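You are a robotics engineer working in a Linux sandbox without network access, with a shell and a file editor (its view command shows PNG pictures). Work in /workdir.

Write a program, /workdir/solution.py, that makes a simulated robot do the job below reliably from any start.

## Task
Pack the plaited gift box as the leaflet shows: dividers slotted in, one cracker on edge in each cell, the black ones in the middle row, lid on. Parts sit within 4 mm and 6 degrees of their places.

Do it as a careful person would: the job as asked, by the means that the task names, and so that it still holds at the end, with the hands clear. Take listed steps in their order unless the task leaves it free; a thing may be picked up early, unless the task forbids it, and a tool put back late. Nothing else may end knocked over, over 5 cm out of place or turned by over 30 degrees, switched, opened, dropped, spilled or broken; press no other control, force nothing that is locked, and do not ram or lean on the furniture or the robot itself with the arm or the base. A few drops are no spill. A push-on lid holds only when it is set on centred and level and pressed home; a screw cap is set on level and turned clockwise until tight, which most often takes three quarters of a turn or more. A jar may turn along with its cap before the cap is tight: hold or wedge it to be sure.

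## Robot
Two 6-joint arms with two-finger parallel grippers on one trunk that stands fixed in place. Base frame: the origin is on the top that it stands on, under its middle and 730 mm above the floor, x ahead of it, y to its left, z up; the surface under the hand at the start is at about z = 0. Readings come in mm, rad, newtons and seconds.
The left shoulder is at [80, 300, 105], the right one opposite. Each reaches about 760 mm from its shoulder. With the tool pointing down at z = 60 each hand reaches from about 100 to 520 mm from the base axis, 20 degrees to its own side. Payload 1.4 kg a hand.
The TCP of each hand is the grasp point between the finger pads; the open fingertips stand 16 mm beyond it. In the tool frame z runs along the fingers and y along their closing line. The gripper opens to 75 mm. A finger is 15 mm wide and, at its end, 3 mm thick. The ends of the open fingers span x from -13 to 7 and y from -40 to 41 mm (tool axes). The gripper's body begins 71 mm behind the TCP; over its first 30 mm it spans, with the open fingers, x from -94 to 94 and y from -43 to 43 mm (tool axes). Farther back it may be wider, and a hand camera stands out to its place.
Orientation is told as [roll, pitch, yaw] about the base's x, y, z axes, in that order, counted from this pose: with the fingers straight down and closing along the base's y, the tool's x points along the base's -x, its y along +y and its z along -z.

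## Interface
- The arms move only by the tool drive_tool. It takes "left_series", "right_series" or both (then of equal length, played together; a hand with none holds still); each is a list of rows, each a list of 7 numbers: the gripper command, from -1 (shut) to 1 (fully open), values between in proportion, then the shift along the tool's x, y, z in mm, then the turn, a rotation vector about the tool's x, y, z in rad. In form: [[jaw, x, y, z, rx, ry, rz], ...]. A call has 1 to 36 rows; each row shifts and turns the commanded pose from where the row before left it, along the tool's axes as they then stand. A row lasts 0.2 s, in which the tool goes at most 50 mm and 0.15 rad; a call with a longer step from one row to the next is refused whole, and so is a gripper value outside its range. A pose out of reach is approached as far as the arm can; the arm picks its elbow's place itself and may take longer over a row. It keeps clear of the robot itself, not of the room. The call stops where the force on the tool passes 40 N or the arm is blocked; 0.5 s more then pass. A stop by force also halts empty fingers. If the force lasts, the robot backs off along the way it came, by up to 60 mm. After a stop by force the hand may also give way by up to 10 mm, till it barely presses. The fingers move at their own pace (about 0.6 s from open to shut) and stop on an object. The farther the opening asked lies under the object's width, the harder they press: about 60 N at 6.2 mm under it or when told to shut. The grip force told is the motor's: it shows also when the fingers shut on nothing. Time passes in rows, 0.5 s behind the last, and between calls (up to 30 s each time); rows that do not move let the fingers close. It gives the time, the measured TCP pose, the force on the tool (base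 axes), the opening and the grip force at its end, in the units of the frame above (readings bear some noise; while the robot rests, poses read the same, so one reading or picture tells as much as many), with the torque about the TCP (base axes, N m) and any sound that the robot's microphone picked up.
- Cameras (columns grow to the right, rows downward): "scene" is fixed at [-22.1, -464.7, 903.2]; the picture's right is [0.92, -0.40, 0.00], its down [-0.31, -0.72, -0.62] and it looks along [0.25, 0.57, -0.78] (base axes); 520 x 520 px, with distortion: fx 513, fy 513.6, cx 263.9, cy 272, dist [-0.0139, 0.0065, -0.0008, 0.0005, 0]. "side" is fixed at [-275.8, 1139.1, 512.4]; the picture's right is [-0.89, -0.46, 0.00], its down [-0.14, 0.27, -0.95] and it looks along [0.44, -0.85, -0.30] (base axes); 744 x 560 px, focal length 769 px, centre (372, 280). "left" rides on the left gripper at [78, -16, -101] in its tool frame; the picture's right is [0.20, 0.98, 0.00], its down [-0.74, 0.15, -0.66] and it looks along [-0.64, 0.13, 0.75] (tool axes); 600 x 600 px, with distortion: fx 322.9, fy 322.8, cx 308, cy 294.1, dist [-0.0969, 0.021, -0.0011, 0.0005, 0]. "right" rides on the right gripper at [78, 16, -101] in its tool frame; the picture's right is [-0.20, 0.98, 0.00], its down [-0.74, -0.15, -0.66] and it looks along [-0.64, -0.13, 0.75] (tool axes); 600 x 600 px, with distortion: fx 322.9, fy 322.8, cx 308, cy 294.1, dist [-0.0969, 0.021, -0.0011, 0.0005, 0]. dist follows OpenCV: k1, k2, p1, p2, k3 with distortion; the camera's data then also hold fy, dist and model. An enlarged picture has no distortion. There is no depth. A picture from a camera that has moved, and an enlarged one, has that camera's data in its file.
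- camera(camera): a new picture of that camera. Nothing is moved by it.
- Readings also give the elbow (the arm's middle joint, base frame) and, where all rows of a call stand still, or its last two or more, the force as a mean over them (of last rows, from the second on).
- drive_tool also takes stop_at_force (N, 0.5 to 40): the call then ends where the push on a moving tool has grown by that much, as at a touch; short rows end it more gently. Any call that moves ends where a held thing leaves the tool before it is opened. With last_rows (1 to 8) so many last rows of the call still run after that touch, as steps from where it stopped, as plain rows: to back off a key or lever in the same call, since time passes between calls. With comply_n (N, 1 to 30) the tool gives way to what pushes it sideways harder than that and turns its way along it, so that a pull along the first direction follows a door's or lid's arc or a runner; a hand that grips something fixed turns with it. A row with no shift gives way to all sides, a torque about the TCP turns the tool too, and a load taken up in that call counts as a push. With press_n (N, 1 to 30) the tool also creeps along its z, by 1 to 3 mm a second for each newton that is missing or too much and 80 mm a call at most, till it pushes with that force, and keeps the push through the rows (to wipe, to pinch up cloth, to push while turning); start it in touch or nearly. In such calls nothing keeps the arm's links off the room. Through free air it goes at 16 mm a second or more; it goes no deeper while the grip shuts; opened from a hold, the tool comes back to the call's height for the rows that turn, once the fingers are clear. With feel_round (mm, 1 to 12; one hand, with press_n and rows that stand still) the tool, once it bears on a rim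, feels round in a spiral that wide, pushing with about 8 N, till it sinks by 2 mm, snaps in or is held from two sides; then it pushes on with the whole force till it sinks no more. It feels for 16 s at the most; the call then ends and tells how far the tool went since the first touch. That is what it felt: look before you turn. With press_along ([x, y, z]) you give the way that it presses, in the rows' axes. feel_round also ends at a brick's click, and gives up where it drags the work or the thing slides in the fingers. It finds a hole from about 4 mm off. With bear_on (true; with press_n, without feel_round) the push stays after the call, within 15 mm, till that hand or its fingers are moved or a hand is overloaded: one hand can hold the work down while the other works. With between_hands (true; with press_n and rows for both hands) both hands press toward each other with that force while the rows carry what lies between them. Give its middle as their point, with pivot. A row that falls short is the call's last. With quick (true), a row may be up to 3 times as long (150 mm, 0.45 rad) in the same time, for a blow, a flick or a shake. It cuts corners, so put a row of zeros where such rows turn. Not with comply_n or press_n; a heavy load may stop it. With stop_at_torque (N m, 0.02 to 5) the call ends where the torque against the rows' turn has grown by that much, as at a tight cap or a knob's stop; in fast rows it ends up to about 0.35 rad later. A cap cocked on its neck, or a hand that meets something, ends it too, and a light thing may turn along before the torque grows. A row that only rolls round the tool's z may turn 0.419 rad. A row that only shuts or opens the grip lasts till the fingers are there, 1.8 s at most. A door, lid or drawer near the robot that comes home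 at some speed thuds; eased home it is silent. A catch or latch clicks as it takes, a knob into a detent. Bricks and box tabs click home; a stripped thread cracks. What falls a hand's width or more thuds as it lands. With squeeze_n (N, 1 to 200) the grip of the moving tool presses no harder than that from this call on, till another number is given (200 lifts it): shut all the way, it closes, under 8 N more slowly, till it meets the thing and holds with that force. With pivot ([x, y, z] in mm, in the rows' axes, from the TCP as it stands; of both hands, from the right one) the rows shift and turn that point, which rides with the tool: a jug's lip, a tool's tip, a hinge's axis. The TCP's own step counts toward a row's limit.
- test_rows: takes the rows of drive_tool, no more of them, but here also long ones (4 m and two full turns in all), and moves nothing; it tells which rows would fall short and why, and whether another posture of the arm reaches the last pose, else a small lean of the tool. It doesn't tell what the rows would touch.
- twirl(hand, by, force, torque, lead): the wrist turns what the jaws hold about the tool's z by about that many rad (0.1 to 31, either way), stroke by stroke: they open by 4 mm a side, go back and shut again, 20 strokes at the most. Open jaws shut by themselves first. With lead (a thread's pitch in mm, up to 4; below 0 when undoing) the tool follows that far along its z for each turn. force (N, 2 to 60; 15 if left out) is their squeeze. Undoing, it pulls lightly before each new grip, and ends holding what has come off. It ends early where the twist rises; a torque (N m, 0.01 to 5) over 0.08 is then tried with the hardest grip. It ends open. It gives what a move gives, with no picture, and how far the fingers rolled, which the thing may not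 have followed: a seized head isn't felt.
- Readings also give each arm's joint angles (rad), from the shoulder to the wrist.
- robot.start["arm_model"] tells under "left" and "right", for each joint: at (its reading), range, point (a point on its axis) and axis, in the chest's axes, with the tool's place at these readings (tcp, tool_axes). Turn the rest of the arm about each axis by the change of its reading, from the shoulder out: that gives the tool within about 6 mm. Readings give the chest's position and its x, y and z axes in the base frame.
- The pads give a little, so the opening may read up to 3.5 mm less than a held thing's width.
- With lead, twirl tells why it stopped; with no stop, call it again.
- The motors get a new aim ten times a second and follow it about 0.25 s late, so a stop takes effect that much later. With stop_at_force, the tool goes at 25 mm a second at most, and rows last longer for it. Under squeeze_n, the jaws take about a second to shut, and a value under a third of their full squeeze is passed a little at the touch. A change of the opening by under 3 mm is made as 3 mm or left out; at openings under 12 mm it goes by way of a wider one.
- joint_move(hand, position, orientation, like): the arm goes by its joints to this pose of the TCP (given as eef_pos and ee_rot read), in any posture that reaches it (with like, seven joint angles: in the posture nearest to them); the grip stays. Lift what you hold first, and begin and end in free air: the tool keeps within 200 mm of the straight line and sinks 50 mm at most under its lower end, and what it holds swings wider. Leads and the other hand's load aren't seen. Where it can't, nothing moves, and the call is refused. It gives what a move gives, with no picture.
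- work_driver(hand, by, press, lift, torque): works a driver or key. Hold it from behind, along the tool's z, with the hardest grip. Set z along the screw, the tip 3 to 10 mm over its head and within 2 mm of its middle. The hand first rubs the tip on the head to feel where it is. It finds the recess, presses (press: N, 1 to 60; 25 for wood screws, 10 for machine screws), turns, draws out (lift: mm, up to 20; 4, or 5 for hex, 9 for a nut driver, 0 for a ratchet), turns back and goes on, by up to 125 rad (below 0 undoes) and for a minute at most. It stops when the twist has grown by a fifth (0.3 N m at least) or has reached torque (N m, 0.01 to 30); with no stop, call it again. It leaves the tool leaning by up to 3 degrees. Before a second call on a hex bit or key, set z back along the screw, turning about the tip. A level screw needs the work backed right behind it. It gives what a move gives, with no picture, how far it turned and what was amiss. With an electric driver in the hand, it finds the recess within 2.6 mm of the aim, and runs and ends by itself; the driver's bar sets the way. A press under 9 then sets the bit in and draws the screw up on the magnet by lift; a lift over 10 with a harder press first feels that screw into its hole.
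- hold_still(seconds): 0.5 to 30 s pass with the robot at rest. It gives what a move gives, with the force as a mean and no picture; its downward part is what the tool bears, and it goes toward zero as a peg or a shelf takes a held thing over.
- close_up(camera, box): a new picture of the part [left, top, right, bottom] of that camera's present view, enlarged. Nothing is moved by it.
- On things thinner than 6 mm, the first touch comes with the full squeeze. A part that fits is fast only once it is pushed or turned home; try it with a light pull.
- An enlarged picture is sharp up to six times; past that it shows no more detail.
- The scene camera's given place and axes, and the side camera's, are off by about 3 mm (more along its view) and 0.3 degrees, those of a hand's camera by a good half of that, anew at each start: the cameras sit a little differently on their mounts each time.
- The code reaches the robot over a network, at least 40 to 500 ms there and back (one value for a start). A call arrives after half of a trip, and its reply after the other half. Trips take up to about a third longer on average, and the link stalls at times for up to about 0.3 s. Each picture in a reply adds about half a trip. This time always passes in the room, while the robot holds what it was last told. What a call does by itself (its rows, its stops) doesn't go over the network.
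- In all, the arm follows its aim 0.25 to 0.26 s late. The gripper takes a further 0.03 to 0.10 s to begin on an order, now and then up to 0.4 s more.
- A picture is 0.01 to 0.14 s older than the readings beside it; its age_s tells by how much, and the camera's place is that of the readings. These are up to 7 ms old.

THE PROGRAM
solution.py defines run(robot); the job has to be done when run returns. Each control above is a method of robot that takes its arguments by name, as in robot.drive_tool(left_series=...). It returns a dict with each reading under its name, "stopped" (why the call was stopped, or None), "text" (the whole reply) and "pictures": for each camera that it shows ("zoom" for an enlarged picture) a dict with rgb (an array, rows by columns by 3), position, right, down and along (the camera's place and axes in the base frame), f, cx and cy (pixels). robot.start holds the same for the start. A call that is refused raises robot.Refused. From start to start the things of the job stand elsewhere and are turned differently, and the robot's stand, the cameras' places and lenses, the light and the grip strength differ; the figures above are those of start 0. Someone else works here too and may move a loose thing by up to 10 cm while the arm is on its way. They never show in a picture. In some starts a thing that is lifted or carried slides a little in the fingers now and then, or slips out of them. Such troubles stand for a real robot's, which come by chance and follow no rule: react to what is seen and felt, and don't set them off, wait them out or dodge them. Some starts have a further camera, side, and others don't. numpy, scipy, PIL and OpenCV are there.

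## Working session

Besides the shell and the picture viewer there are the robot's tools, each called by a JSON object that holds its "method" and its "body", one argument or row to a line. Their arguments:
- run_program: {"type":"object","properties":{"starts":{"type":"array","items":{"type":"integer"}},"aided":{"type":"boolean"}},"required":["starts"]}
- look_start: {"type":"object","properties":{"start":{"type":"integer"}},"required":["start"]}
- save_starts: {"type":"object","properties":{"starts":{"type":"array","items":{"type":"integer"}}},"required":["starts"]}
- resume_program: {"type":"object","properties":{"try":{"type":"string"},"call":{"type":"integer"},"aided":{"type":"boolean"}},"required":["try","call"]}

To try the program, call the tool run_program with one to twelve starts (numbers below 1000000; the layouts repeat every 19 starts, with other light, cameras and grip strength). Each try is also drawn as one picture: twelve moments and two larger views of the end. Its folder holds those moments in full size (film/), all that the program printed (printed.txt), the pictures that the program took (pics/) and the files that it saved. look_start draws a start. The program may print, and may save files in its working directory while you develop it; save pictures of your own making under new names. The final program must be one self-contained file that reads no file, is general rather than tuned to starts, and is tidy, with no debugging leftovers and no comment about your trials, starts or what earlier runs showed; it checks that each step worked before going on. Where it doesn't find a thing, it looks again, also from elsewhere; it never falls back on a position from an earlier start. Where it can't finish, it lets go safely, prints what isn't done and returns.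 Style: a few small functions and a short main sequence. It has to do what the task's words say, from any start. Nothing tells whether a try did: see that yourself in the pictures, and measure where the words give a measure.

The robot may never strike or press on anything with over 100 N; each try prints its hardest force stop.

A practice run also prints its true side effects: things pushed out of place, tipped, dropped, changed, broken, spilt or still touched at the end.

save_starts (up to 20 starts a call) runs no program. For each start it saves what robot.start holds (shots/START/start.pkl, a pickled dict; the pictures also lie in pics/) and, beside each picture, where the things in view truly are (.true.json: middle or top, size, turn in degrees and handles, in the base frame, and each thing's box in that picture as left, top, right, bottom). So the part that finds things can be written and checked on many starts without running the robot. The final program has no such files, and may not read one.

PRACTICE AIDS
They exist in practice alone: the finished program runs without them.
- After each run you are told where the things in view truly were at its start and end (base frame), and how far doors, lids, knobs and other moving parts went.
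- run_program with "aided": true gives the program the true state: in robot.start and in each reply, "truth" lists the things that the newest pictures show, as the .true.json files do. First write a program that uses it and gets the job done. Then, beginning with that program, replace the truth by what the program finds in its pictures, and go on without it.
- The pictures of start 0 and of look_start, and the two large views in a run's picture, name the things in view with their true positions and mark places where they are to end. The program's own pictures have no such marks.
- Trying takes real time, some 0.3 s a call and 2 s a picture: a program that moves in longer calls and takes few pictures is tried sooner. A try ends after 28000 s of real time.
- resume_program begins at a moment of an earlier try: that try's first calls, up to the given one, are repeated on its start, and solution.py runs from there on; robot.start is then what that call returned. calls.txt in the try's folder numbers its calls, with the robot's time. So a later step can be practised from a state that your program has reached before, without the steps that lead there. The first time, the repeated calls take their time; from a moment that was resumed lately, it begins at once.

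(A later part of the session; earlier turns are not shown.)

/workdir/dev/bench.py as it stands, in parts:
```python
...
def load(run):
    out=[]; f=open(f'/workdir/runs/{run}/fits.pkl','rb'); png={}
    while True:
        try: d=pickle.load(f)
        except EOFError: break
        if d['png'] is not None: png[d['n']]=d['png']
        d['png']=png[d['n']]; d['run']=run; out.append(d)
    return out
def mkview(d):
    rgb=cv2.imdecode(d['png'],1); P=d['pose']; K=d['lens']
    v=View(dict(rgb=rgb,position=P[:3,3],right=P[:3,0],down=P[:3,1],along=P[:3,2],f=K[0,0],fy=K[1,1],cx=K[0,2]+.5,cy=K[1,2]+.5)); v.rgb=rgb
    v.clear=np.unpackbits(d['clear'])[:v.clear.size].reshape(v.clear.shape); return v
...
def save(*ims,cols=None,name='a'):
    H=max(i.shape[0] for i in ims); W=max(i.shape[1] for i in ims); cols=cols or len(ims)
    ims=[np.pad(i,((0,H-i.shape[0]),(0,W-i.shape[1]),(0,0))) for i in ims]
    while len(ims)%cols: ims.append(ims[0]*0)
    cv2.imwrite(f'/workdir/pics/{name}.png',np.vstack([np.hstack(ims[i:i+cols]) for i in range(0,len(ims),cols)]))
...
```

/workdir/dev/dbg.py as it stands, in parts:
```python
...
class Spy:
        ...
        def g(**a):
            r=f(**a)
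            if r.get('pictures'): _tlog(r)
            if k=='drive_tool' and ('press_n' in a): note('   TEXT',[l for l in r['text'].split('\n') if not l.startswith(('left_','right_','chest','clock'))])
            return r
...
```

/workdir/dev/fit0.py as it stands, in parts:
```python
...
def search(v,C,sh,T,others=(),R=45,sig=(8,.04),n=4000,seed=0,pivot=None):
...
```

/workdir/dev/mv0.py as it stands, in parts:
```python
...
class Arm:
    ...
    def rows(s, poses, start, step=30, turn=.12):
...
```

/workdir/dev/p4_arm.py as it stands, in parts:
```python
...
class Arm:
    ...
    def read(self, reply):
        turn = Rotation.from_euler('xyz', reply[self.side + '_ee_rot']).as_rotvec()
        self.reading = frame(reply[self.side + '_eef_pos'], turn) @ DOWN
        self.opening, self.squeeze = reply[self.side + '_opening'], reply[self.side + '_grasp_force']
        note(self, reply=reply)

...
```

```bash
cd /workdir/dev; cat p5_plan.py p6_job.py dbg.py
```

```text
# ---------------------------------------------------------------- the job

ROUGH, FINE = np.array([8, 8, 8, 0.04, 0.04, 0.04]), np.array([3, 3, 3, 0.015, 0.015, 0.015])
IN_HOLDER = np.array([2.5, 0.7, 0.2, 0.01, 0.002, 0.005])
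SIDEWAYS, SLIDING = np.array([0.2, 1.5, 0.2, 0.01, 0.002, 0.01]), np.array([3, 0.2, 3, 0.002, 0.05, 0.002])
LEAST_SCORE = {'box': 0.2, 'lid': 0.3, 'block': 0.3, 'stand': 0.2}


def corners(group):
    return np.vstack([thing.corners() for thing in group])


def plan(arms, part, goal):
    """The arm, the hand's pose on the part and the part's way round in its place that leave the most room."""
    handling, choices = HANDLING[part.name], []
    for arm, side, way, tilt in itertools.product(arms, (np.eye(4), HALF_TURN), (np.eye(4), HALF_TURN),
                                                  np.arange(-0.1, handling.tilt + 0.01, 0.05)):
        grip = side @ frame((handling.tips[0], 0, handling.tips[1]), (0, -tilt, 0)) @ DOWN @ frame((5, 0, -16))
        poses = (part.pose, above(part.pose, 33), goal @ way, above(goal @ way, handling.entry + 20))
        room = min(arm.margin(pose @ grip) for pose in poses)
        choices.append((10 * min(room, 0.15) + room / 2 - abs(tilt - 0.2) - 0.1 * arm.parked, room, arm, grip, goal @ way))
    _, room, *choice = max(choices, key=lambda choice: choice[0])
    if room < -0.03:
        raise Trouble('it is out of reach')
    return choice


def lookout(arm, box):
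    """A pose on the arm's own side of the box from which its camera sees the box between the open fingers."""
    poses = [upright(box.pose[:3, 3], turn - np.sign(arm.base[1]) * np.pi / 2) @ frame((-240, 0, height), (0, -0.7, 0)) @ DOWN
             for turn in (0, -0.3, 0.3, -0.6, 0.6) for height in (170, 140)]
    return max(poses, key=lambda pose: min(arm.margin(pose), 0.1))


def whole_view(robot, arms, camera):
    """A fixed camera's view, put together from its four enlarged quarters."""
    rows, columns = (size // 2 for size in robot.start['pictures'][camera]['rgb'].shape[:2])
    quarters = [[robot.close_up(camera=camera, box=[x, y, x + columns, y + rows])['pictures']['zoom']
                 for x in (0, columns)] for y in (0, rows)]
    view = View({**quarters[0][0], 'rgb': np.vstack([np.hstack([part['rgb'] for part in row]) for row in quarters])})
    view.hide([solid for arm in arms for solid in arm.arm_solids()])
    return view


def outlooks(robot, arms):
    """Views of the table, one after the other, from ever other places."""
    for arm in arms:
        arm.park(2.4, STRETCHED)
    yield whole_view(robot, arms, 'scene')
    if 'side' in robot.start['pictures']:
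        yield whole_view(robot, arms, 'side')
    for arm in arms:
        for turn in (-np.pi / 2, np.pi / 2):
            arm.travel(upright((300, arm.base[1], 210), turn) @ frame(turn=(0, -0.4, 0)) @ DOWN)
            yield arm.look()
        arm.park()


class Packer:
    """Knows where the things are and moves them."""

    def __init__(self, robot):
        self.robot, self.arms = robot, [Arm(robot, 'left'), Arm(robot, 'right')]
        self.things, self.box, self.packed = [], None, []

    def family(self, holder):
        return [thing for thing in self.things if thing.holder is holder]

    def rest(self, group):
        return [thing for thing in self.things if thing not in group]

    def missing(self):
        return [name for name, (count, _) in SOUGHT.items() for _ in range(count - sum(t.name == name for t in self.things))]

    def survey(self):
        """Finds the block, the stands, the box and the lid."""
        for view in outlooks(self.robot, self.arms):
            centres = [centre for centre in cuboid((210, 410), range(-700, 701, 200), [0])
                       if view.shows(view.pixels(centre + slab(60, 60, [0]))).any()]
            for name in dict.fromkeys(self.missing()):
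                view.hide([corners(self.family(thing)) for thing in self.things if thing.holder is thing])
                groups = [[Thing(*part[:2], frame((0, *part[2:]))) for part in parts] for parts in SOUGHT[name][1]]
                for score, group in sorted((place for group in groups for place in scan(view, group, centres)), key=lambda place: -place[0]):
                    if score > 0.32 and name in self.missing() and all(norm((group[0].pose - t.pose)[:2, 3]) > 70 for t in self.things):
                        for thing in group:
                            thing.holder = group[0]
                        self.things += group
            if not self.missing():
                self.box = next(thing for thing in self.things if thing.name == 'box')
                return
        raise Trouble('not found: ' + ', '.join(self.missing()))

    def seek(self, holder):
        """Finds a holder that is no longer where it was."""
        group = self.family(holder)
        for view in outlooks(self.robot, self.arms):
            score, found = max(scan(view, group, holder.pose[:3, 3] + slab(70, 70, [0]), self.rest(group)), key=lambda place: place[0])
            if score > 0.32:
                for thing, there in zip(group, found):
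                    thing.pose = there.pose
                return
        raise Trouble(f'the {holder.name} is not to be found')

    def sight(self, arm, holder, spread=FINE, also=()):
        """Looks at a holder and its parts, and learns from that where the hand truly is."""
        group = self.family(holder)
        view = arm.look(None if spread is ROUGH and not also else corners([*group, *also]))
        view.hide([solid for other in self.arms if other is not arm for solid in other.hand_solids()])
        motion, score = fit(view, group, self.rest(group), frame(view.pose[:3, 3]), spread, tries=5 if spread is ROUGH else 2)
        if score < LEAST_SCORE[holder.name]:
            raise Lost(holder)
        arm.correct(inv(motion))
        view.pose = inv(motion) @ view.pose
        return view

    def match(self, view, part, pivot, spread):
        """The part's pose that fits the view best, and the score of that."""
        motion, score = fit(view, [part], self.rest([part]), pivot, spread, blur=3 if part.name in CRACKER else 1.5)
        return motion @ part.pose, score

    def pick(self, arm, part, grip):
        """Homes in on a part, grips it and draws it out. Returns its pose in the hand."""
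        handling = HANDLING[part.name]
        for other in self.arms:
            if other is not arm and not other.parked:
                other.park()
        arm.set_jaws(handling.width + 20)
        arm.travel(part.pose @ grip)
        self.sight(arm, part.holder, ROUGH)
        for height in (34, 27, 21, 13, 6, 0):
            arm.line(above(part.pose @ grip, height))
            view = self.sight(arm, part.holder)
            if 20 < height < 30 and part.holder is not part:
                part.pose, _ = self.match(view, part, part.pose, IN_HOLDER)
        note('GRIP', perr(arm.pose(), part.pose @ grip))
        if part.name in CRACKER:
            arm.pinch(handling.width)
        else:
            arm.set_jaws(0)
        if not arm.holds(handling.width):
            raise Trouble('the fingers shut on nothing')
        part.holder = None
        part.pose, _ = self.match(arm.look(part.corners()), part, part.pose, SIDEWAYS)
        hold = inv(arm.pose()) @ part.pose
        arm.line(above(arm.pose(), 35), stride=8)
        return hold

    def watch(self, eye, arm, part, hold, spread=FINE):
        """Looks at the box and the part in the hand. Returns the part's pose in the hand."""
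        if not arm.holds(HANDLING[part.name].width):
            raise Trouble('it has slipped out of the fingers')
        part.pose = arm.pose() @ hold
        view = self.sight(eye, self.box, spread, [part] if eye is not arm else [])
        part.pose = arm.pose() @ hold
        if eye is not arm:
            motion, _ = fit(view, [part], self.rest([part]), arm.pose(), spread, tries=5 if spread is ROUGH else 2)
            arm.correct(motion)
            part.pose = arm.pose() @ hold
            return hold
        pose, score = self.match(view, part, part.pose @ frame(inv(hold)[:3, 3]), SLIDING)
        return hold

    def place(self, arm, part, hold, goal):
        """Carries a part over its place, lines it up and lowers it home."""
        handling, points = HANDLING[part.name], part.shape.corners
        arm.travel(goal @ inv(hold), np.vstack([FINGERTIPS, mapped(hold, points)]))
        eye = arm
        if part.name == 'lid':
            eye = next(other for other in self.arms if other is not arm)
            eye.set_jaws(75)
            eye.travel(lookout(eye, self.box))
        hold = self.watch(eye, arm, part, hold, ROUGH)
        for _ in range(3):
            for height in [handling.entry + step for step in (28, 21, 15, 10, 6, 2, -2, -6, -12)] + [22, 12, 5, -1][3 * (part.name == 'lid'):]:
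                arm.line(above(goal, height) @ inv(hold), stride=5)
                hold = self.watch(eye, arm, part, hold)
                note('ERR', height, perr(part.pose, goal), compare(part, self.box))
                if part.pose[2, 3] - goal[2, 3] > height + 3 and height < handling.entry:
                    if part.name == 'lid':
                        arm.press(8, 2, feel_round=4)
                        hold = self.watch(eye, arm, part, hold)
                        note('ERR', height, perr(part.pose, goal), compare(part, self.box))
                    break
            if gap(part.pose, goal, points) < 4:
                break
        else:
            raise Trouble('it does not go home')
        arm.set_jaws(handling.width + handling.slack)
        arm.line(above(arm.pose(), 30), stride=6)
        part.pose, part.holder = goal, self.box
        pose, score = self.match(self.sight(eye, self.box), part, goal, np.array([2, 2, 2, 0.03, 0.01, 0.02]))
        note('AFTER', perr(pose, goal), compare(Thing(part.name, part.shape, pose), self.box))

    def pack(self, name, place):
        goal = self.box.pose @ place
        part = min((thing for thing in self.things if thing.name == name and thing not in self.packed),
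                   key=lambda thing: norm(thing.pose[:2, 3] - goal[:2, 3]))
        for _ in range(3):
            arm, grip, way = plan(self.arms, part, goal)
            note('==', name, arm.side, grip[:3, 2], part.pose[:3, 3])
            try:
                hold = self.pick(arm, part, grip)
            except Lost as lost:
                self.seek(lost.args[0])
                continue
            self.place(arm, part, hold, way)
            self.packed.append(part)
            return
        raise Trouble('it could not be taken')


class Lost(Trouble):
    pass


def run(robot):
    note((robot := Spy(robot)) and '')
    packer = Packer(robot)
    try:
        packer.survey()
        note([(t.name, t.pose[:2, 3], round(np.degrees(yaw_of(t.pose)))) for t in packer.things])
        for name, place in STEPS:
            packer.pack(name, place)
    except Trouble as trouble:
        print('Not done:', name, repr(trouble))
    for arm in packer.arms:
        arm.park(2.4, STRETCHED)
    scene_shot(robot, 'end', packer.box.pose[:3, 3] + (0, 0, 40))


# ---- development hooks
import pickle as _pk, time as _tm
np.set_printoptions(precision=1,suppress=True,linewidth=200)
_N=[0]; _ROBOT=[None]
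def note(*a,reply=None):
    if reply is not None: a[0].reply=reply; return
    with open('log.txt','a') as f: print(*a,file=f)
def perr(a,b):
    D=inv(b)@a; return np.r_[D[:3,3],np.degrees(turn_of(D))]
_scan=scan
def scan(view,group,*a,**k):
    fit.quiet=True; r=_scan(view,group,*a,**k); fit.quiet=False
    note('  scan',view.n,group[0].name,[(round(s,2),*g[0].pose[:2,3].round().tolist(),round(np.degrees(yaw_of(g[0].pose)))) for s,g in sorted([(float(s),g) for s,g in r],key=lambda p:-p[0])[:3]]); cv2.imwrite('v%03d.jpg'%view.n,view.draw,[1,85]); return r
_vinit=View.__init__
def _v2(self,p):
    _vinit(self,p); self.rgb=p['rgb']; _N[0]+=1; self.n=_N[0]; self.draw=p['rgb'][:,:,::-1].copy(); self.k=0
View.__init__=_v2
def _names():
    d={id(v):k for k,v in globals().items() if isinstance(v,Shape)}; d.update({id(v):'C'+k for k,v in CRACKER.items()}); return d
_fit=fit
def fit(view,group,others,pivot,spread,*a,**k):
    M,sc=_fit(view,group,others,pivot,spread,*a,**k)
    if getattr(fit,'quiet',False): return M,sc
    D=inv(pivot)@M@pivot; moved=[Thing(t.name,t.shape,M@t.pose) for t in group]
    pts=visible_edges(view,moved,others)[1]
    note('   fit %03d %-14s sc %.2f n %d d'%(view.n,group[0].name[:14],sc,len(pts)),D[:3,3],np.degrees(turn_of(D)))
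    if view.k==0:
        e=cv2.morphologyEx(view.clear,cv2.MORPH_GRADIENT,np.ones((2,2),np.uint8))>0; view.draw[e]=(0,0,255)
    for u in pts: cv2.circle(view.draw,(int(u[0]*16),int(u[1]*16)),12,[(255,255,0),(0,255,0),(255,0,255)][view.k%3],-1,cv2.LINE_AA,4)
    view.k+=1; cv2.imwrite('v%03d.jpg'%view.n,view.draw,[1,85]); nm=_names()
    pk=lambda L:[(t.name,nm[id(t.shape)],t.pose) for t in L]
    _pk.dump(dict(n=view.n,pose=view.pose,lens=view.lens,clear=np.packbits(view.clear),group=pk(group),others=pk(others),pivot=pivot,spread=spread,a=a,k=k,M=M,sc=sc,png=cv2.imencode('.png',view.rgb)[1] if view.k==1 else None),open('fits.pkl','ab'))
    return M,sc
_drive=Arm.drive
def _d2(self,rows,**o):
    ok=_drive(self,rows,**o); r=self.reply; s=self.side
    note('  %s t%.0f n%d'%(s[0],r['clock'],len(rows)),'sum',np.sum(rows,0)[:3],'at',self.pose()[:3,3],'F',r[s+'_wrist_force'],'op',r[s+'_opening'],r[s+'_grasp_force'],(r['stopped'] or '')[:110],[v for k,v in r.items() if 'sound' in k or 'hear' in k] or '')
    return ok
Arm.drive=_d2
def truth(robot):
    return robot.camera(camera='scene').get('truth')
def scene_shot(robot,name,P,half=130,cam='scene'):
    p=robot.start['pictures'][cam] if cam in robot.start['pictures'] else None
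    x=(np.array(P)-p['position'])@np.c_[p['right'],p['down'],p['along']]; u=x[:2]/x[2]*p['f']+[p['cx'],p['cy']]; r=half/x[2]*p['f']
    q=robot.close_up(camera=cam,box=[int(v) for v in (u[0]-r,u[1]-r,u[0]+r,u[1]+r)]); cv2.imwrite(name+'.png',q['pictures']['zoom']['rgb'][:,:,::-1]); return q
_SEEN=[]; _BOX=[None]
_LAST=[[]]
def _tlog(r):
    _LAST[0]=r.get('truth') or []
    T=[t for t in (r.get('truth') or []) if any(w in t['name'] for w in ('divider','cracker','plaited','cooling','slotted'))]
    for t in T:
        if t['name']=='plaited gift box' and _BOX[0] is None: _BOX[0]=np.array(t['centre'])*(1,1,0)
    out=[]
    for t in T:
        key=(t['name'],tuple(t['centre']),t['yaw'],t['tilt'])
        if key in _SEEN: continue
        old=[k for k in _SEEN if k[0]==key[0] and norm(np.subtract(k[1],key[1]))<30]
        for k in old: _SEEN.remove(k)
        _SEEN.append(key); c=np.array(t['centre'])-(_BOX[0] if _BOX[0] is not None else 0)
        out.append('%s(%d,%d,%d)y%d t%d'%(t['name'].split()[0 if 'plaited' not in t['name'] else -1],*c,t['yaw'],t['tilt']))
    out=[o for o in out if int(o.split(',')[2].split(')')[0])<46 or o.startswith('lid')]
    if out: note('      T',' '.join(out))
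class Spy:
    def __init__(s,robot): s.r=robot; s.start=robot.start; s.Refused=robot.Refused; _tlog(robot.start)
    def __getattr__(s,k):
        f=getattr(s.r,k)
        def g(**a):
            r=f(**a)
            if r.get('pictures'): _tlog(r)
            if k=='drive_tool' and ('press_n' in a): note('   TEXT',[l for l in r['text'].split('\n') if not l.startswith(('left_','right_','chest','clock'))])
            return r
        return g

def compare(part,box):
    """truth minus estimate, in the part's axes, relative to the box"""
    word={'lid':'plaited lid','long':'long c','short':'short b'}.get(part.name,part.name+' fried')
    B=[k for k in _SEEN if k[0]=='plaited gift box']
    if not B: return ''
    c=mapped(part.pose,(part.shape.corners.max(0)+part.shape.corners.min(0))/2); off=(np.array(B[-1][1])-box.pose[:3,3])*(1,1,0)
    T=[t for t in _LAST[0] if t['name'].startswith(word)]
    if not T: return ''
    t=min(T,key=lambda t:norm(t['centre']-off-c)); d=(t['centre']-off-c)@part.pose[:3,:3]
    return 'true-est %s y%d t%d'%(d,(t['yaw']+45)%90-45,t['tilt']) if norm(d)<40 else ''
```

```bash
cd /workdir/dev; cat bench.py; cat mont.py; cat layouts.py | head -50
```

```text
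import pickle,sys,time,os
def lib(*files):
    g={}
    exec(''.join(open('/workdir/dev/'+f).read() for f in files),g); return g
G=lib('p1_geom.py','p2_models.py','p3_vision.py','p4_arm.py','p5_plan.py'); globals().update({k:v for k,v in G.items() if not k.startswith('__')})
np.set_printoptions(precision=2,suppress=True,linewidth=180)
def shape(n): return CRACKER[n[1:]] if n[0]=='C' and n[1:] in CRACKER else G[n]
def load(run):
    out=[]; f=open(f'/workdir/runs/{run}/fits.pkl','rb'); png={}
    while True:
        try: d=pickle.load(f)
        except EOFError: break
        if d['png'] is not None: png[d['n']]=d['png']
        d['png']=png[d['n']]; d['run']=run; out.append(d)
    return out
def mkview(d):
    rgb=cv2.imdecode(d['png'],1); P=d['pose']; K=d['lens']
    v=View(dict(rgb=rgb,position=P[:3,3],right=P[:3,0],down=P[:3,1],along=P[:3,2],f=K[0,0],fy=K[1,1],cx=K[0,2]+.5,cy=K[1,2]+.5)); v.rgb=rgb
    v.clear=np.unpackbits(d['clear'])[:v.clear.size].reshape(v.clear.shape); return v
def things(L,M=np.eye(4)): return [Thing(n,shape(s),M@p) for n,s,p in L]
def draw(v,group,others=(),im=None,col=(255,255,0)):
    im=v.rgb[:,:,::-1].copy() if im is None else im
    for u in visible_edges(v,group,others)[1]: cv2.circle(im,(int(u[0]*16),int(u[1]*16)),12,col,-1,cv2.LINE_AA,4)
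    return im
def save(*ims,cols=None,name='a'):
    H=max(i.shape[0] for i in ims); W=max(i.shape[1] for i in ims); cols=cols or len(ims)
    ims=[np.pad(i,((0,H-i.shape[0]),(0,W-i.shape[1]),(0,0))) for i in ims]
    while len(ims)%cols: ims.append(ims[0]*0)
    cv2.imwrite(f'/workdir/pics/{name}.png',np.vstack([np.hstack(ims[i:i+cols]) for i in range(0,len(ims),cols)]))
def perr(a,b):
    D=inv(b)@a; return np.r_[D[:3,3],np.degrees(turn_of(D))]
import sys,cv2,numpy as np
d=sys.argv[1]; cols=int(sys.argv[2]); sz=int(sys.argv[3]); names=sys.argv[4:]
ims=[]
for n in names:
    im=cv2.imread(f'{d}/{n}' + ('' if n.endswith(('.png','.jpg')) else '.png'))
    if im is None: im=np.zeros((sz,sz,3),np.uint8)
    s=sz/max(im.shape[:2]); im=cv2.resize(im,None,fx=s,fy=s,interpolation=cv2.INTER_AREA); o=np.zeros((sz,sz,3),np.uint8); o[:im.shape[0],:im.shape[1]]=im[:sz,:sz]
    cv2.putText(o,n.split('/')[-1],(4,16),0,.5,(0,255,0),1); ims.append(o)
while len(ims)%cols: ims.append(np.zeros_like(ims[0]))
cv2.imwrite('/workdir/pics/a.png',np.vstack([np.hstack(ims[i:i+cols]) for i in range(0,len(ims),cols)]))
import json,glob,re,numpy as np
BY={0:70,1:-30,8:-30,10:-30,11:-30,16:-30,18:-30,4:20,14:20,17:20,6:-380,15:-380}
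def layout(s):
    """name -> (x,y,yaw) of box, lid, block, left stand, right stand"""
    s%=19; T={}
    for f in glob.glob(f'/workdir/shots/{s}/pics/*.true.json'):
        for t in json.load(open(f))['things']: T[(t['name'],tuple(t['centre']))]=t
    T=list(T.values()); g=lambda n:sorted([(*t['centre'][:2],t['yaw']) for t in T if t['name']==n])
    by=BY.get(s,-80)
    return dict(box=(240 if s in(16,18) else 290,by,-90),lid=g('plaited lid')[0],block=g('long cream divider')[0],
                standL=[c for c in g('yellow fried cracker') if c[1]>by][0],standR=[c for c in g('black fried cracker') if c[1]<by][0])
if __name__=='__main__':
    for s in range(19): print(s,layout(s))
```

View /workdir/start0/pics/000_scene.png

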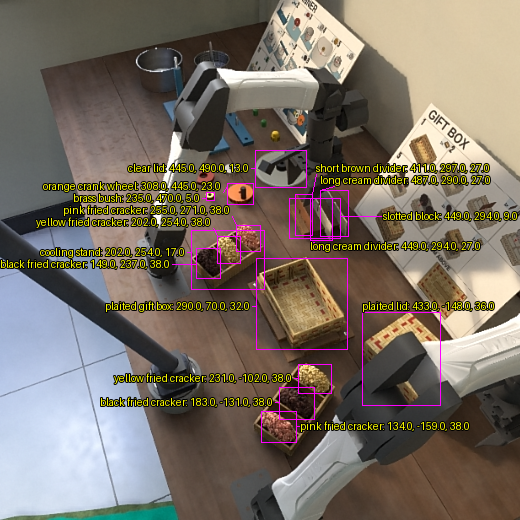

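```bash
cd /workdir; ls runs; ls runs/018_start2 | head -80; cat runs/018_start2/log.txt | cut -c1-170 | head -120
```

```text
002_start10
003_start2
004_start0
005_start0
006_start0
007_start1007
007_start1008
007_start1009
007_start1010
007_start1011
007_start1012
007_start1013
007_start1014
007_start1015
007_start1016
007_start1017
007_start1018
008_start1019
008_start1020
008_start1021
008_start1022
008_start1023
008_start1024
008_start1025
008_start1027
008_start1028
008_start1031
008_start1032
008_start1041
009_start0
009_start16
009_start2
009_start6
010_start0
010_start16
010_start2
010_start6
011_start6
012_start6
013_start6
014_start6
015_start6
016_start6
017_start2
018_start0
018_start16
018_start2
018_start6
calls.txt
end.png
film
film.png
fits.pkl
log.txt
pics
printed.txt
solution.py
v001.jpg
v002.jpg
v003.jpg
v004.jpg
v005.jpg
v006.jpg
v007.jpg
v008.jpg
v009.jpg
v010.jpg
v011.jpg
v012.jpg
v013.jpg
v014.jpg
v015.jpg
v016.jpg
v017.jpg
v018.jpg
v019.jpg
v020.jpg
v021.jpg
v022.jpg
v023.jpg
v024.jpg
v025.jpg
v026.jpg
v027.jpg
v028.jpg
v029.jpg
v030.jpg
v031.jpg
v032.jpg
v033.jpg
v034.jpg
v035.jpg
v036.jpg
v037.jpg
v038.jpg
v039.jpg
v040.jpg
v041.jpg
v042.jpg
v043.jpg
v044.jpg
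v045.jpg
v046.jpg
v047.jpg
v048.jpg
v049.jpg
v050.jpg
v051.jpg
v052.jpg
v053.jpg
v054.jpg
v055.jpg
v056.jpg
v057.jpg
v058.jpg
v059.jpg
v060.jpg
v061.jpg
v062.jpg
v063.jpg
v064.jpg
v065.jpg
v066.jpg
v067.jpg
v068.jpg
v069.jpg
v070.jpg
v071.jpg
      T lid(457,-212,36)y-92 t0 long(461,15,27)y-84 t0 long(499,19,27)y-84 t0 short(423,11,27)y-84 t0 black(239,162,38)y-104 t90 yellow(293,148,38)y-104 t90 pink(348,135,

  l t12 n52 sum [-144.1  875.7  124.9] at [-409.6  732.8  193.9] F [2.5, -0.9, -0.3] op 75.1 0.1  
  r t23 n53 sum [-140.8 -875.9  131.4] at [-410.8 -730.6  195.2] F [3.0, 3.1, -2.0] op 75.1 0.1  
  scan 1 block [(0.7, 455.0, 10.0, -85), (0.41, 454.0, 29.0, -84), (0.27, 464.0, 16.0, -116)]
  scan 1 stand [(0.56, 287.0, 144.0, -104), (0.45, 287.0, 144.0, 76), (0.34, 324.0, -265.0, -71)]
  scan 1 stand [(0.49, 271.0, -284.0, -73), (0.49, 271.0, -284.0, -73), (0.32, 233.0, 158.0, -104)]
  scan 1 stand [(0.39, 271.0, -284.0, -73), (0.39, 271.0, -284.0, -73), (0.33, 218.0, -301.0, 107)]
  scan 1 box [(0.52, 283.0, -85.0, -90), (0.49, 283.0, -85.0, 90), (0.24, 295.0, -91.0, -81)]
  scan 1 lid [(0.47, 451.0, -218.0, -92), (0.42, 450.0, -218.0, 88), (0.26, 480.0, -193.0, -4)]
[('block', array([455.2,  10.1]), -85), ('short', array([417.4,   6.6]), -85), ('long', array([455.2,  10.1]), -85), ('long', array([493.1,  13.5]), -85), ('stand', array
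== long left [ 0.2  0.  -1. ] [455.2  10.1   5. ]
  l t55 n1 sum [0. 0. 0.] at [-411.2  734.4  197.4] F [-0.9, 0.4, -0.1] op 23.2 0.1  
  l t69 n63 sum [   88.1 -1081.9  -122.9] at [452.   26.1 114.4] F [-2.8, 2.1, -1.1] op 23.2 0.0  
      T slotted(171,95,9)y-84 t0 box(0,0,32)y-90 t0
   fit 002 block          sc 0.59 n 514 d [ 1.  -0.4  4.5] [-1.4 -2.5  0.5]
  l t70 n3 sum [ 3.8  5.8 27. ] at [451.6  24.4  79.8] F [-3.7, 1.9, -2.8] op 23.2 0.0  
   fit 003 block          sc 0.65 n 445 d [-2.2 -1.6 -0.6] [ 0.1 -0.6  0.1]
  l t72 n1 sum [1.7 0.6 7.7] at [453.9  27.2  66.7] F [1.9, -1.4, 1.0] op 23.2 0.1  
   fit 004 block          sc 0.60 n 387 d [-0.3  0.1  0.4] [-0.  -0.2 -0. ]
   fit 004 long           sc 0.72 n 148 d [-0.4 -0.   0. ] [-0. -0.  0.]
  l t72 n1 sum [-1.6  0.4 -0.9] at [455.6  25.2  67.6] F [1.7, -0.8, 1.0] op 23.2 0.1  
   fit 005 block          sc 0.60 n 373 d [-0.2 -0.7  0.2] [0.1 0.  0.1]
   fit 005 long           sc 0.72 n 127 d [-0.1  0.   0. ] [0. 0. 0.]
  l t74 n1 sum [ 2.4 -1.8  7.4] at [454.1  25.7  59.9] F [1.7, 0.0, 0.5] op 23.2 0.0  
   fit 006 block          sc 0.61 n 378 d [-0.  -0.3  0.2] [ 0. -0. -0.]
  l t74 n1 sum [ 2.5 -0.3  7.3] at [453.6  26.4  51.8] F [0.7, -0.5, 1.0] op 23.2 0.1  
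   fit 007 block          sc 0.61 n 359 d [ 0.1  0.1 -0.2] [ 0.1  0.  -0. ]
  l t76 n1 sum [ 1.5 -0.1  5.9] at [454.6  25.6  46.5] F [1.0, -1.1, 1.0] op 23.2 0.1  
   fit 008 block          sc 0.60 n 344 d [-0.2  0.1  0.2] [ 0.  -0.   0.1]
GRIP [-0.3  0.4  0.1  0.1 -0.1  0. ]
  l t77 n1 sum [0. 0. 0.] at [454.6  25.8  46.2] F [0.3, -0.6, 0.3] op 1.9 52.7  
   fit 009 long           sc 0.70 n 50 d [-0.1  0.  -0. ] [-0.2 -0.   0.1]
  l t78 n5 sum [ -9.6   2.  -33.6] at [454.4  25.5  86.7] F [-1.6, 0.8, -0.4] op 1.9 52.6  
  l t80 n7 sum [ -99.6 -154.5  -36.6] at [301.1 -67.1 130.4] F [1.1, -2.9, 1.5] op 1.9 52.9  
      T short(134,91,27)y-84 t0
   fit 010 box            sc 0.39 n 967 d [-0.2  1.9 -1.7] [-2.   0.5 -0.1]
   fit 010 long           sc 0.52 n 74 d [-0.1 -0.   0.1] [-0.   0.3  0. ]
  l t82 n1 sum [-3.5 -0.9  1.8] at [301.8 -69.1 128. ] F [-0.5, 0.8, -0.1] op 1.9 52.9  
   fit 011 box            sc 0.43 n 926 d [-0.6  0.3  0.1] [-0.1 -0.1  0.2]
   fit 011 long           sc 0.54 n 71 d [ 0.1 -0.  -0.1] [-0.   0.4  0. ]
ERR 77 [-0.9  0.1 76.8  0.1  0.5 -0. ] true-est [ 0.6 -0.6 -0.3] y0 t0
  l t83 n2 sum [ 1.5 -0.5  6.8] at [302.  -71.2 120.1] F [1.1, -1.7, 0.2] op 1.9 53.0  
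   fit 012 box            sc 0.44 n 911 d [-0.6 -0.3 -0. ] [-0.1 -0.1 -0. ]
   fit 012 long           sc 0.53 n 72 d [ 0.1 -0.  -0. ] [-0.   0.4  0. ]
ERR 70 [ 0.9  0.9 69.4  0.1  0.  -0.1] true-est [-0.  -0.3  0.1] y0 t1
  l t84 n2 sum [ 2.5 -1.1  4.8] at [301.5 -70.8 114.7] F [0.4, -1.9, 0.3] op 1.9 53.1  
   fit 013 box            sc 0.43 n 927 d [-1.  -0.3  0.3] [-0.  -0.3 -0. ]
   fit 013 long           sc 0.53 n 72 d [ 0.1 -0.  -0.1] [-0.   0.4  0. ]
ERR 64 [ 0.5  0.9 63.7 -0.2  0.  -0.1] true-est [ 0.4 -0.4 -0.2] y0 t1
  l t86 n1 sum [ 1.9 -1.3  4.2] at [302.  -69.7 109.4] F [1.3, -1.6, 0.7] op 1.9 53.3  
   fit 014 box            sc 0.46 n 854 d [0.5 0.  0.1] [ 0.1  0.2 -0. ]
   fit 014 long           sc 0.54 n 73 d [ 0.1 -0.1  0. ] [-0.   0.5  0. ]
ERR 59 [-0.4  0.2 58.9  0.1  0.  -0. ] true-est [ 0.3 -0.7  0.6] y0 t1
  l t87 n1 sum [ 0.8 -0.4  3.9] at [301.3 -70.7 107.1] F [1.1, 0.2, 0.5] op 1.9 52.6  
   fit 015 box            sc 0.46 n 857 d [ 0.3 -0.5 -0. ] [ 0.   0.3 -0.1]
   fit 015 long           sc 0.54 n 74 d [ 0.1 -0.1 -0. ] [-0.   0.5  0. ]
ERR 55 [ 0.3  0.5 56.8  0.4 -0.1  0. ] true-est [ 0.7  0.2 -0.3] y0 t1
  l t88 n2 sum [ 1.9 -0.5  5.5] at [300.2 -70.4 102. ] F [1.1, -0.9, 0.8] op 1.9 52.7  
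   fit 016 box            sc 0.46 n 864 d [-0.1 -0.5  0.5] [ 0.1  0.  -0. ]
   fit 016 long           sc 0.49 n 74 d [ 0.  -0.1 -0.1] [-0.   0.4  0. ]
ERR 51 [-0.2 -0.8 50.7  0.2 -0.1 -0. ] true-est [ 0.2  0.3 -0.2] y0 t1
  l t89 n1 sum [0.8 0.7 3.7] at [301.8 -69.3  98.6] F [-0.8, 0.2, -0.1] op 1.9 53.1  
   fit 017 box            sc 0.46 n 803 d [ 1.8  0.4 -0.2] [0.1 0.3 0.2]
   fit 017 long           sc 0.48 n 75 d [ 0.  -0.  -0.1] [-0.   0.3 -0. ]
ERR 47 [ 0.6 -1.  48.8  0.3 -0.4 -0. ] true-est [ 0.5 -0.4 -0.3] y0 t1
  l t90 n2 sum [2.  1.  5.4] at [301.4 -69.8  95.8] F [-0.9, 0.6, -0.7] op 1.9 52.8  
   fit 018 box            sc 0.46 n 803 d [ 0.3  0.  -0.1] [ 0.1  0.1 -0.1]
   fit 018 long           sc 0.48 n 77 d [-0.  -0.1 -0.1] [-0.   0.4  0. ]
ERR 43 [ 0.2  0.1 45.7  0.1 -0.5  0.2] true-est [ 0.9  0.4 -0.2] y0 t1
  l t92 n2 sum [ 2.4 -0.4  8.2] at [300.7 -70.5  88. ] F [-1.0, 0.5, 0.7] op 1.9 52.5  
   fit 019 box            sc 0.47 n 817 d [-0.3 -0.7 -0.1] [-0.  -0.  -0.2]
   fit 019 long           sc 0.49 n 72 d [ 0.  -0.1 -0.3] [-0.   0.8  0. ]
ERR 37 [-0.8 -0.4 37.4 -0.2  0.   0.3] true-est [ 0.7 -0.2  0.1] y0 t0
  l t93 n4 sum [ 3.8 -0.4 15. ] at [302.  -70.7  72.5] F [0.5, -0.2, 0.9] op 1.9 52.8  
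   fit 020 box            sc 0.48 n 807 d [-1.3 -0.3 -0.4] [-0.1 -0.5  0.1]
   fit 020 long           sc 0.53 n 62 d [-0.3  0.   0.3] [ 0.  -0.1 -0. ]
ERR 22 [-0.   0.2 21.8 -0.8  0.1  0.1] true-est [ 0.9 -0.  -0.3] y0 t0
  l t95 n2 sum [ 3.  -1.2  9.3] at [301.5 -69.9  58.5] F [1.6, -2.4, 0.3] op 1.9 52.8  
      T long(18,1,38)y-90 t0 box(1,0,32)y-90 t0
   fit 021 box            sc 0.47 n 806 d [-0.1 -0.9  0.7] [ 0.  -0.1 -0.3]
   fit 021 long           sc 0.47 n 53 d [ 0.2 -0.   0.3] [-0.   0.2 -0. ]
ERR 12 [-1.8  0.   6.7 -0.2  0.5  0.2] true-est [ 0.5 -0.6 -0.2] y0 t0
  l t96 n1 sum [-0.8 -0.3  2.2] at [302.  -70.   54.9] F [1.5, -0.4, 0.8] op 1.9 53.3  
      T long(19,0,36)y-90 t0
   fit 022 box            sc 0.46 n 783 d [-0.  -0.2 -0. ] [-0.1  0.1 -0. ]
   fit 022 long           sc 0.44 n 52 d [-0.2 -0.   0.2] [-0.   0.3 -0. ]
ERR 5 [-0.8  0.5  4.3 -0.1  0.2  0.1] true-est [ 0.7 -0.1  0.2] y0 t0
  l t97 n2 sum [ 0.9 -0.8  5.3] at [301.7 -69.5  51.5] F [0.9, -0.3, 3.0] op 1.9 53.5  
      T long(19,0,33)y-90 t1
   fit 023 box            sc 0.45 n 785 d [ 0.3 -0.4 -0.4] [ 0.1  0.1 -0.1]
   fit 023 long           sc 0.46 n 49 d [ 0.1 -0.   0.5] [-0.   0.4 -0. ]
ERR -1 [-0.8  0.5  1.4  0.3 -0.3  0.1] true-est [0.9 0.1 0.1] y0 t1
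  l t99 n1 sum [0. 0. 0.] at [301.9 -69.1  52. ] F [0.6, 0.1, 0.0] op 13.0 0.0  
  l t100 n5 sum [ -9.1   1.8 -28.5] at [302.2 -69.8  78.6] F [-1.7, 2.7, -0.7] op 13.0 0.1  
      T long(19,0,32)y-90 t0
   fit 024 long           sc 0.47 n 872 d [-0.4  0.6  0.5] [-0.1 -0.2  0.1]
   fit 024 long           sc 0.44 n 97 d [0.1 0.3 0.3] [-0.7  0.  -0. ]
AFTER [ 0.1  0.3  0.3 -0.7  0.  -0. ] true-est [-0.2 -0.   0.2] y0 t0
== long left [ 0.3  0.  -0.9] [493.1  13.5   5. ]
  l t102 n1 sum [0. 0. 0.] at [302.1 -70.4  79.3] F [0.4, -0.3, 0.1] op 23.0 0.2  
  l t104 n7 sum [ 82.7 195.7 -53.9] at [494.   28.7 118.5] F [-2.8, 1.3, -1.9] op 23.0 0.1  
   fit 025 block          sc 0.58 n 401 d [5.9 4.6 4.7] [ 0.7 -0.8  0.3]
  l t105 n3 sum [19.   3.6 28.3] at [488.9  27.6  81.8] F [3.6, -2.1, 1.1] op 23.0 0.0  
   fit 026 block          sc 0.54 n 376 d [-2.1  0.2 -2.4] [1.4 0.5 0.2]
  l t106 n2 sum [ 9.4  0.9 11.5] at [490.8  32.   65.9] F [1.3, -0.4, 0.9] op 23.0 0.0  
   fit 027 block          sc 0.53 n 358 d [-0.4 -0.3 -0.8] [ 0.1 -0.   0. ]
   fit 027 long           sc 0.66 n 145 d [-0.1 -0.   0. ] [-0. -0. -0.]
  l t107 n1 sum [-1.4  0.7  1.1] at [493.1  31.   70.2] F [-0.9, -0.5, 0.1] op 23.0 0.0  
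   fit 028 block          sc 0.52 n 335 d [-0.7 -1.4  0.1] [ 0.1  0.1 -0.1]
   fit 028 long           sc 0.68 n 115 d [ 0. -0.  0.] [-0.  0.  0.]
  l t109 n2 sum [ 2.8 -3.3 11.6] at [492.4  32.1  52.2] F [3.0, -1.8, 0.5] op 23.0 0.0  
   fit 029 block          sc 0.52 n 320 d [-0.5 -0.9  0.3] [-0.1 -0.1 -0.1]
  l t110 n1 sum [-2.1 -1.4  1.1] at [492.6  30.9  52.7] F [0.9, -0.7, -0.4] op 23.0 0.0  
   fit 030 block          sc 0.52 n 324 d [-0.4 -0.  -0.1] [0.  0.1 0.1]
  l t111 n1 sum [ 2.3 -1.6  7. ] at [491.6  31.4  44.6] F [1.5, -1.7, 0.8] op 23.0 0.0  
   fit 031 block          sc 0.53 n 322 d [ 0.1  0.3 -0.3] [-0.1 -0.  -0. ]
GRIP [ 1.4 -0.2  0.5 -0.   0.3 -0.1]
  l t112 n1 sum [0. 0. 0.] at [491.9  31.   44.7] F [0.6, 0.5, -0.6] op 2.2 53.2  
      T long(209,98,27)y-84 t0 short(133,91,27)y-84 t0
```

```bash
cd /workdir; grep -E "^==|fit .* (short|long|box|block)" runs/018_start2/log.txt | awk '/^==/{print; next} {printf "%s:%s ", $2,$3}' | cut -c1-900; python3 dev/mont.py runs/018_start2 3 500 v008.jpg v009.jpg v016.jpg v023.jpg v055.jpg v062.jpg
```

```text
== long left [ 0.2  0.  -1. ] [455.2  10.1   5. ]
002:block 003:block 004:block 004:long 005:block 005:long 006:block 007:block 008:block 009:long 010:box 010:long 011:box 011:long 012:box 012:long 013:box 013:long 014:box 014:long 015:box 015:long 016:box 016:long 017:box 017:long 018:box 018:long 019:box 019:long 020:box 020:long 021:box 021:long 022:box 022:long 023:box 023:long 024:long 024:long == long left [ 0.3  0.  -0.9] [493.1  13.5   5. ]
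025:block 026:block 027:block 027:long 028:block 028:long 029:block 030:block 031:block 032:long 033:long 033:long 034:long 034:long 035:long 035:long 036:long 036:long 037:long 037:long 038:long 038:long 039:long 039:long 040:long 040:long 041:long 041:long 042:long 042:long 043:long 043:long 044:long 044:long 045:long 045:long 046:long 046:long 047:long 047:long == short left [ 0.2  0.  -1. ] [417.4   6.6   5. ]
048:block 049:block 050:block 050:short 051:block 051:short 052:block 053:block 054:block 055:short 056:long 056:short 057:long 057:short 058:long 058:short 059:long 059:short 060:long 060:short 061:long 061:short 062:long 062:short 063:long 063:short 064:long 064:short 065:long 065:short 066:long 066:short 067:long 067:short 068:long 068:short 069:long 069:short 070:long 070:short 071:long 071:short 072:long 072:short 073:long 073:short 074:long 074:short 075:long 075:short 076:long 076:short 077:long 077:short 078:long 078:short 079:long 079:short 080:long 080:short 081:long 081:short 
```

View /workdir/pics/a.png

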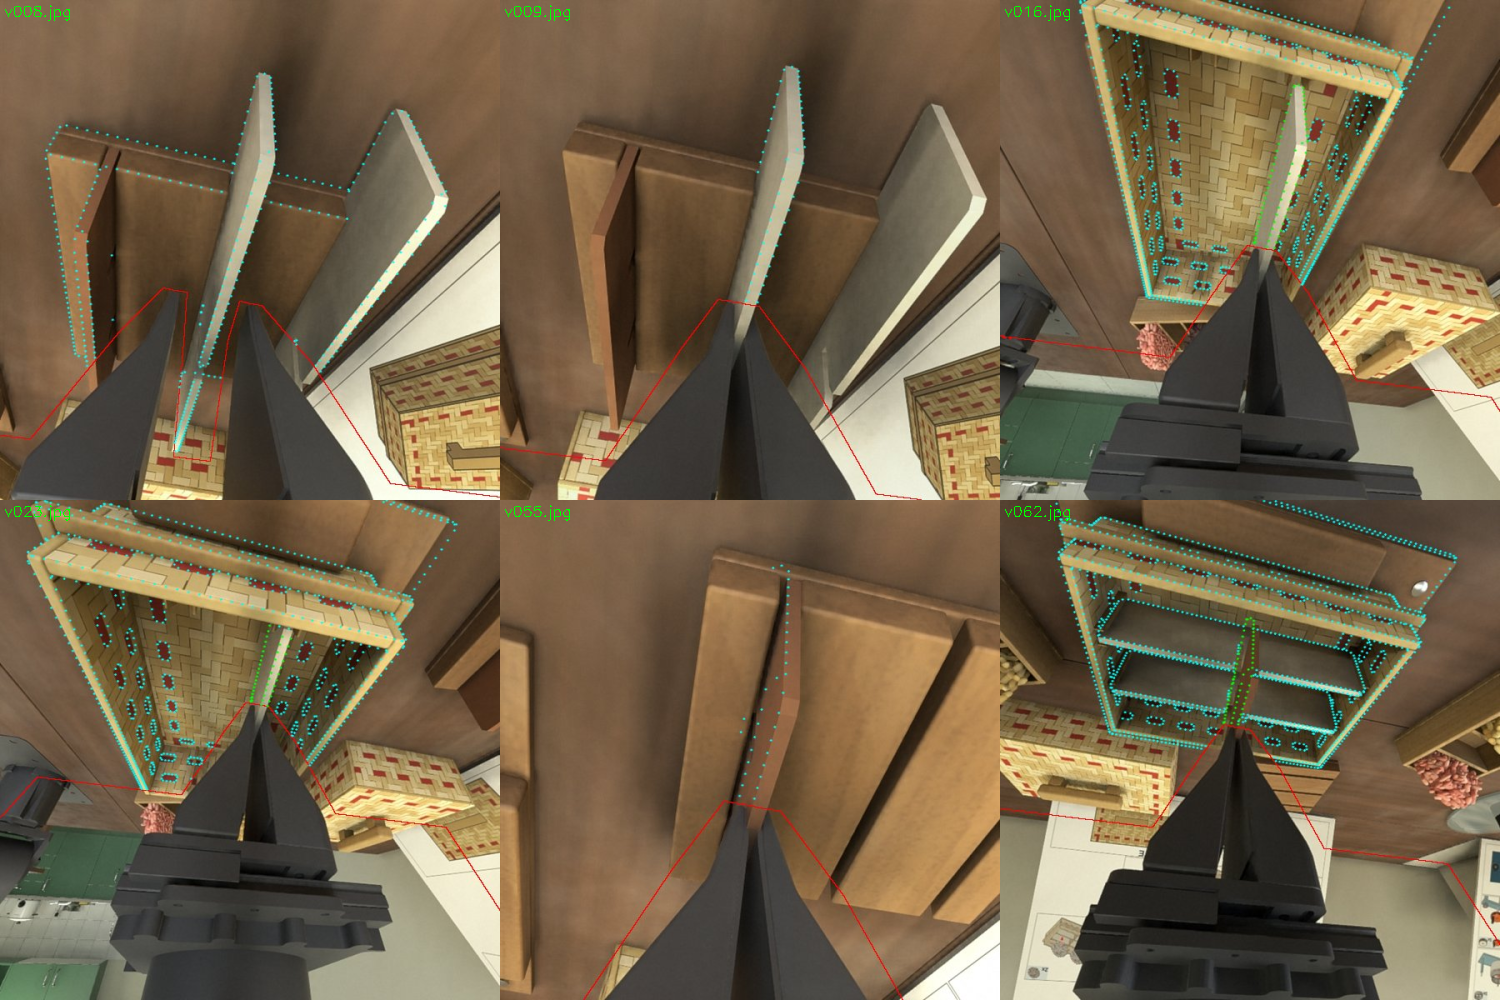

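```bash
cd /workdir; cat > dev/an1.py <<'E'
import re,sys,numpy as np
np.set_printoptions(precision=1,suppress=True,linewidth=200)
for run in sys.argv[1:]:
    L=open(f'runs/{run}/log.txt').read().split('\n'); cur=None; rows=[]
    def flush():
        if rows: 
            a=np.array(rows); print(run,cur,len(a),'h',a[:,0].astype(int).tolist(),'\n    true-est',a[:,1:4].mean(0),'fit',a[:,4:].mean(0),'sd',a[:,4:].std(0))
    for i,l in enumerate(L):
        if l.startswith('=='): flush(); cur=l[:30]; rows=[]
        if l.startswith('ERR') and 'true-est' in l:
            t=[float(x) for x in re.search(r'true-est \[(.*?)\]',l).group(1).split()]
            f=[float(x) for g in re.findall(r'\[(.*?)\]',L[i-1]) for x in g.split()]
            h=float(l.split()[1])
            if h>49 and len(f)==6: rows.append([h]+t+f)
    flush()
E
python3 dev/an1.py 018_start0 018_start2 018_start6 018_start16
```

```text
018_start0 == long left [-0.2  0.  -1. ]  6 h [77, 70, 64, 59, 55, 51] 
    true-est [-0.3 -0.2  0.4] fit [0.2 0.  0.6 0.  0.  0. ] sd [0.1 0.  0.1 0.  0.1 0. ]
018_start0 == long left [-0.2  0.  -1. ]  18 h [77, 70, 64, 59, 55, 51, 77, 70, 64, 59, 55, 51, 77, 70, 64, 59, 55, 51] 
    true-est [-0.6 -0.1 -1.4] fit [-0.1  0.   0.1  0.  -0.3  0. ] sd [0.1 0.  0.1 0.  0.1 0. ]
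018_start2 == long left [ 0.2  0.  -1. ]  6 h [77, 70, 64, 59, 55, 51] 
    true-est [ 0.4 -0.2 -0.1] fit [ 0.1 -0.1 -0.1  0.   0.4  0. ] sd [0.  0.1 0.1 0.  0.  0. ]
018_start2 == long left [ 0.3  0.  -0.9]  6 h [77, 70, 64, 59, 55, 51] 
    true-est [ 0.7 -0.3  0.1] fit [ 0.   0.  -0.3  0.   0.4  0. ] sd [0.  0.  0.  0.  0.1 0. ]
018_start2 == short left [ 0.2  0.  -1. ] 15 h [74, 67, 61, 56, 52, 74, 67, 61, 56, 52, 74, 67, 61, 56, 52] 
    true-est [2.5 3.4 0.2] fit [0.  0.  0.2 0.  0.1 0. ] sd [0.1 0.  0.1 0.  0.1 0. ]
018_start6 == long right [-0.2  0.  -1. ] 6 h [77, 70, 64, 59, 55, 51] 
    true-est [-0.8 -0.3  0.3] fit [-0.5  0.  -0.7  0.  -0.8  0. ] sd [0.  0.  0.1 0.  0.1 0. ]
018_start6 == long right [-0.2  0.  -1. ] 6 h [77, 70, 64, 59, 55, 51] 
    true-est [-0.9 -0.1 -0.4] fit [ 0.1  0.  -0.1  0.  -0.1  0. ] sd [0.1 0.  0.3 0.  0.3 0. ]
018_start6 == short right [-0.2  0.  -1.  15 h [74, 67, 61, 56, 52, 74, 67, 61, 56, 52, 74, 67, 61, 56, 52] 
    true-est [-2.3  0.4  1.8] fit [-0.7  0.   1.9  0.  -0.   0. ] sd [0.1 0.  0.6 0.  0.3 0. ]
018_start16 == long left [ 0.2  0.  -1. ]  18 h [77, 70, 64, 59, 55, 51, 77, 70, 64, 59, 55, 51, 77, 70, 64, 59, 55, 51] 
    true-est [ 0.2 -0.4 -1.9] fit [-0.1  0.  -1.4  0.   1.   0. ] sd [0.2 0.  0.4 0.  0.2 0. ]
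```

```bash
cd /workdir; ls shots | tr '\n' ' '; cat > dev/f1.py <<'E'
from bench import *
import glob
ims=[]
for s in (0,2,6):
  st=pickle.load(open(f'/workdir/shots/{s}/start.pkl','rb'))
  for side in ('left',):
    p=st['pictures'][side]; print({k:v for k,v in p.items() if k!='rgb'}, st[side+'_opening'])
    ims.append(cv2.resize(p['rgb'][300:600,100:600,::-1],None,fx=1.5,fy=1.5))
for d in load('018_start2'):
    if d['n'] in (8,9,55) and d['group'][0][0]!='x': 
        v=mkview(d); ims.append(cv2.resize(v.rgb[300:600,100:500,::-1],None,fx=1.5,fy=1.5))
save(*ims[:6],cols=2)
E
cd dev; python3 f1.py
```

```text
0 1 10 11 12 13 14 15 16 17 18 2 3 4 5 6 7 8 9 {'position': array([317.2, 280.9, 218.4]), 'right': array([-0.2 ,  0.98,  0.  ]), 'down': array([0.76, 0.15, 0.63]), 'along': array([ 0.61,  0.13, -0.78]), 'f': 322.9, 'cx': 308.0, 'cy': 294.1, 'fy': 322.8, 'dist': array([-0.1 ,  0.02, -0.  ,  0.  ,  0.  ]), 'model': 'radial', 'age_s': 0.101} 75.0
{'position': array([322.8, 281.8, 212. ]), 'right': array([-0.2 ,  0.98, -0.01]), 'down': array([0.75, 0.16, 0.64]), 'along': array([ 0.63,  0.13, -0.77]), 'f': 322.9, 'cx': 308.0, 'cy': 294.1, 'fy': 322.8, 'dist': array([-0.1 ,  0.02, -0.  ,  0.  ,  0.  ]), 'model': 'radial', 'age_s': 0.044} 75.1
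{'position': array([323. , 281.2, 215. ]), 'right': array([-0.2 ,  0.98, -0.  ]), 'down': array([0.75, 0.16, 0.64]), 'along': array([ 0.63,  0.13, -0.77]), 'f': 322.9, 'cx': 308.0, 'cy': 294.1, 'fy': 322.8, 'dist': array([-0.1 ,  0.02, -0.  ,  0.  ,  0.  ]), 'model': 'radial', 'age_s': 0.036} 75.1
```

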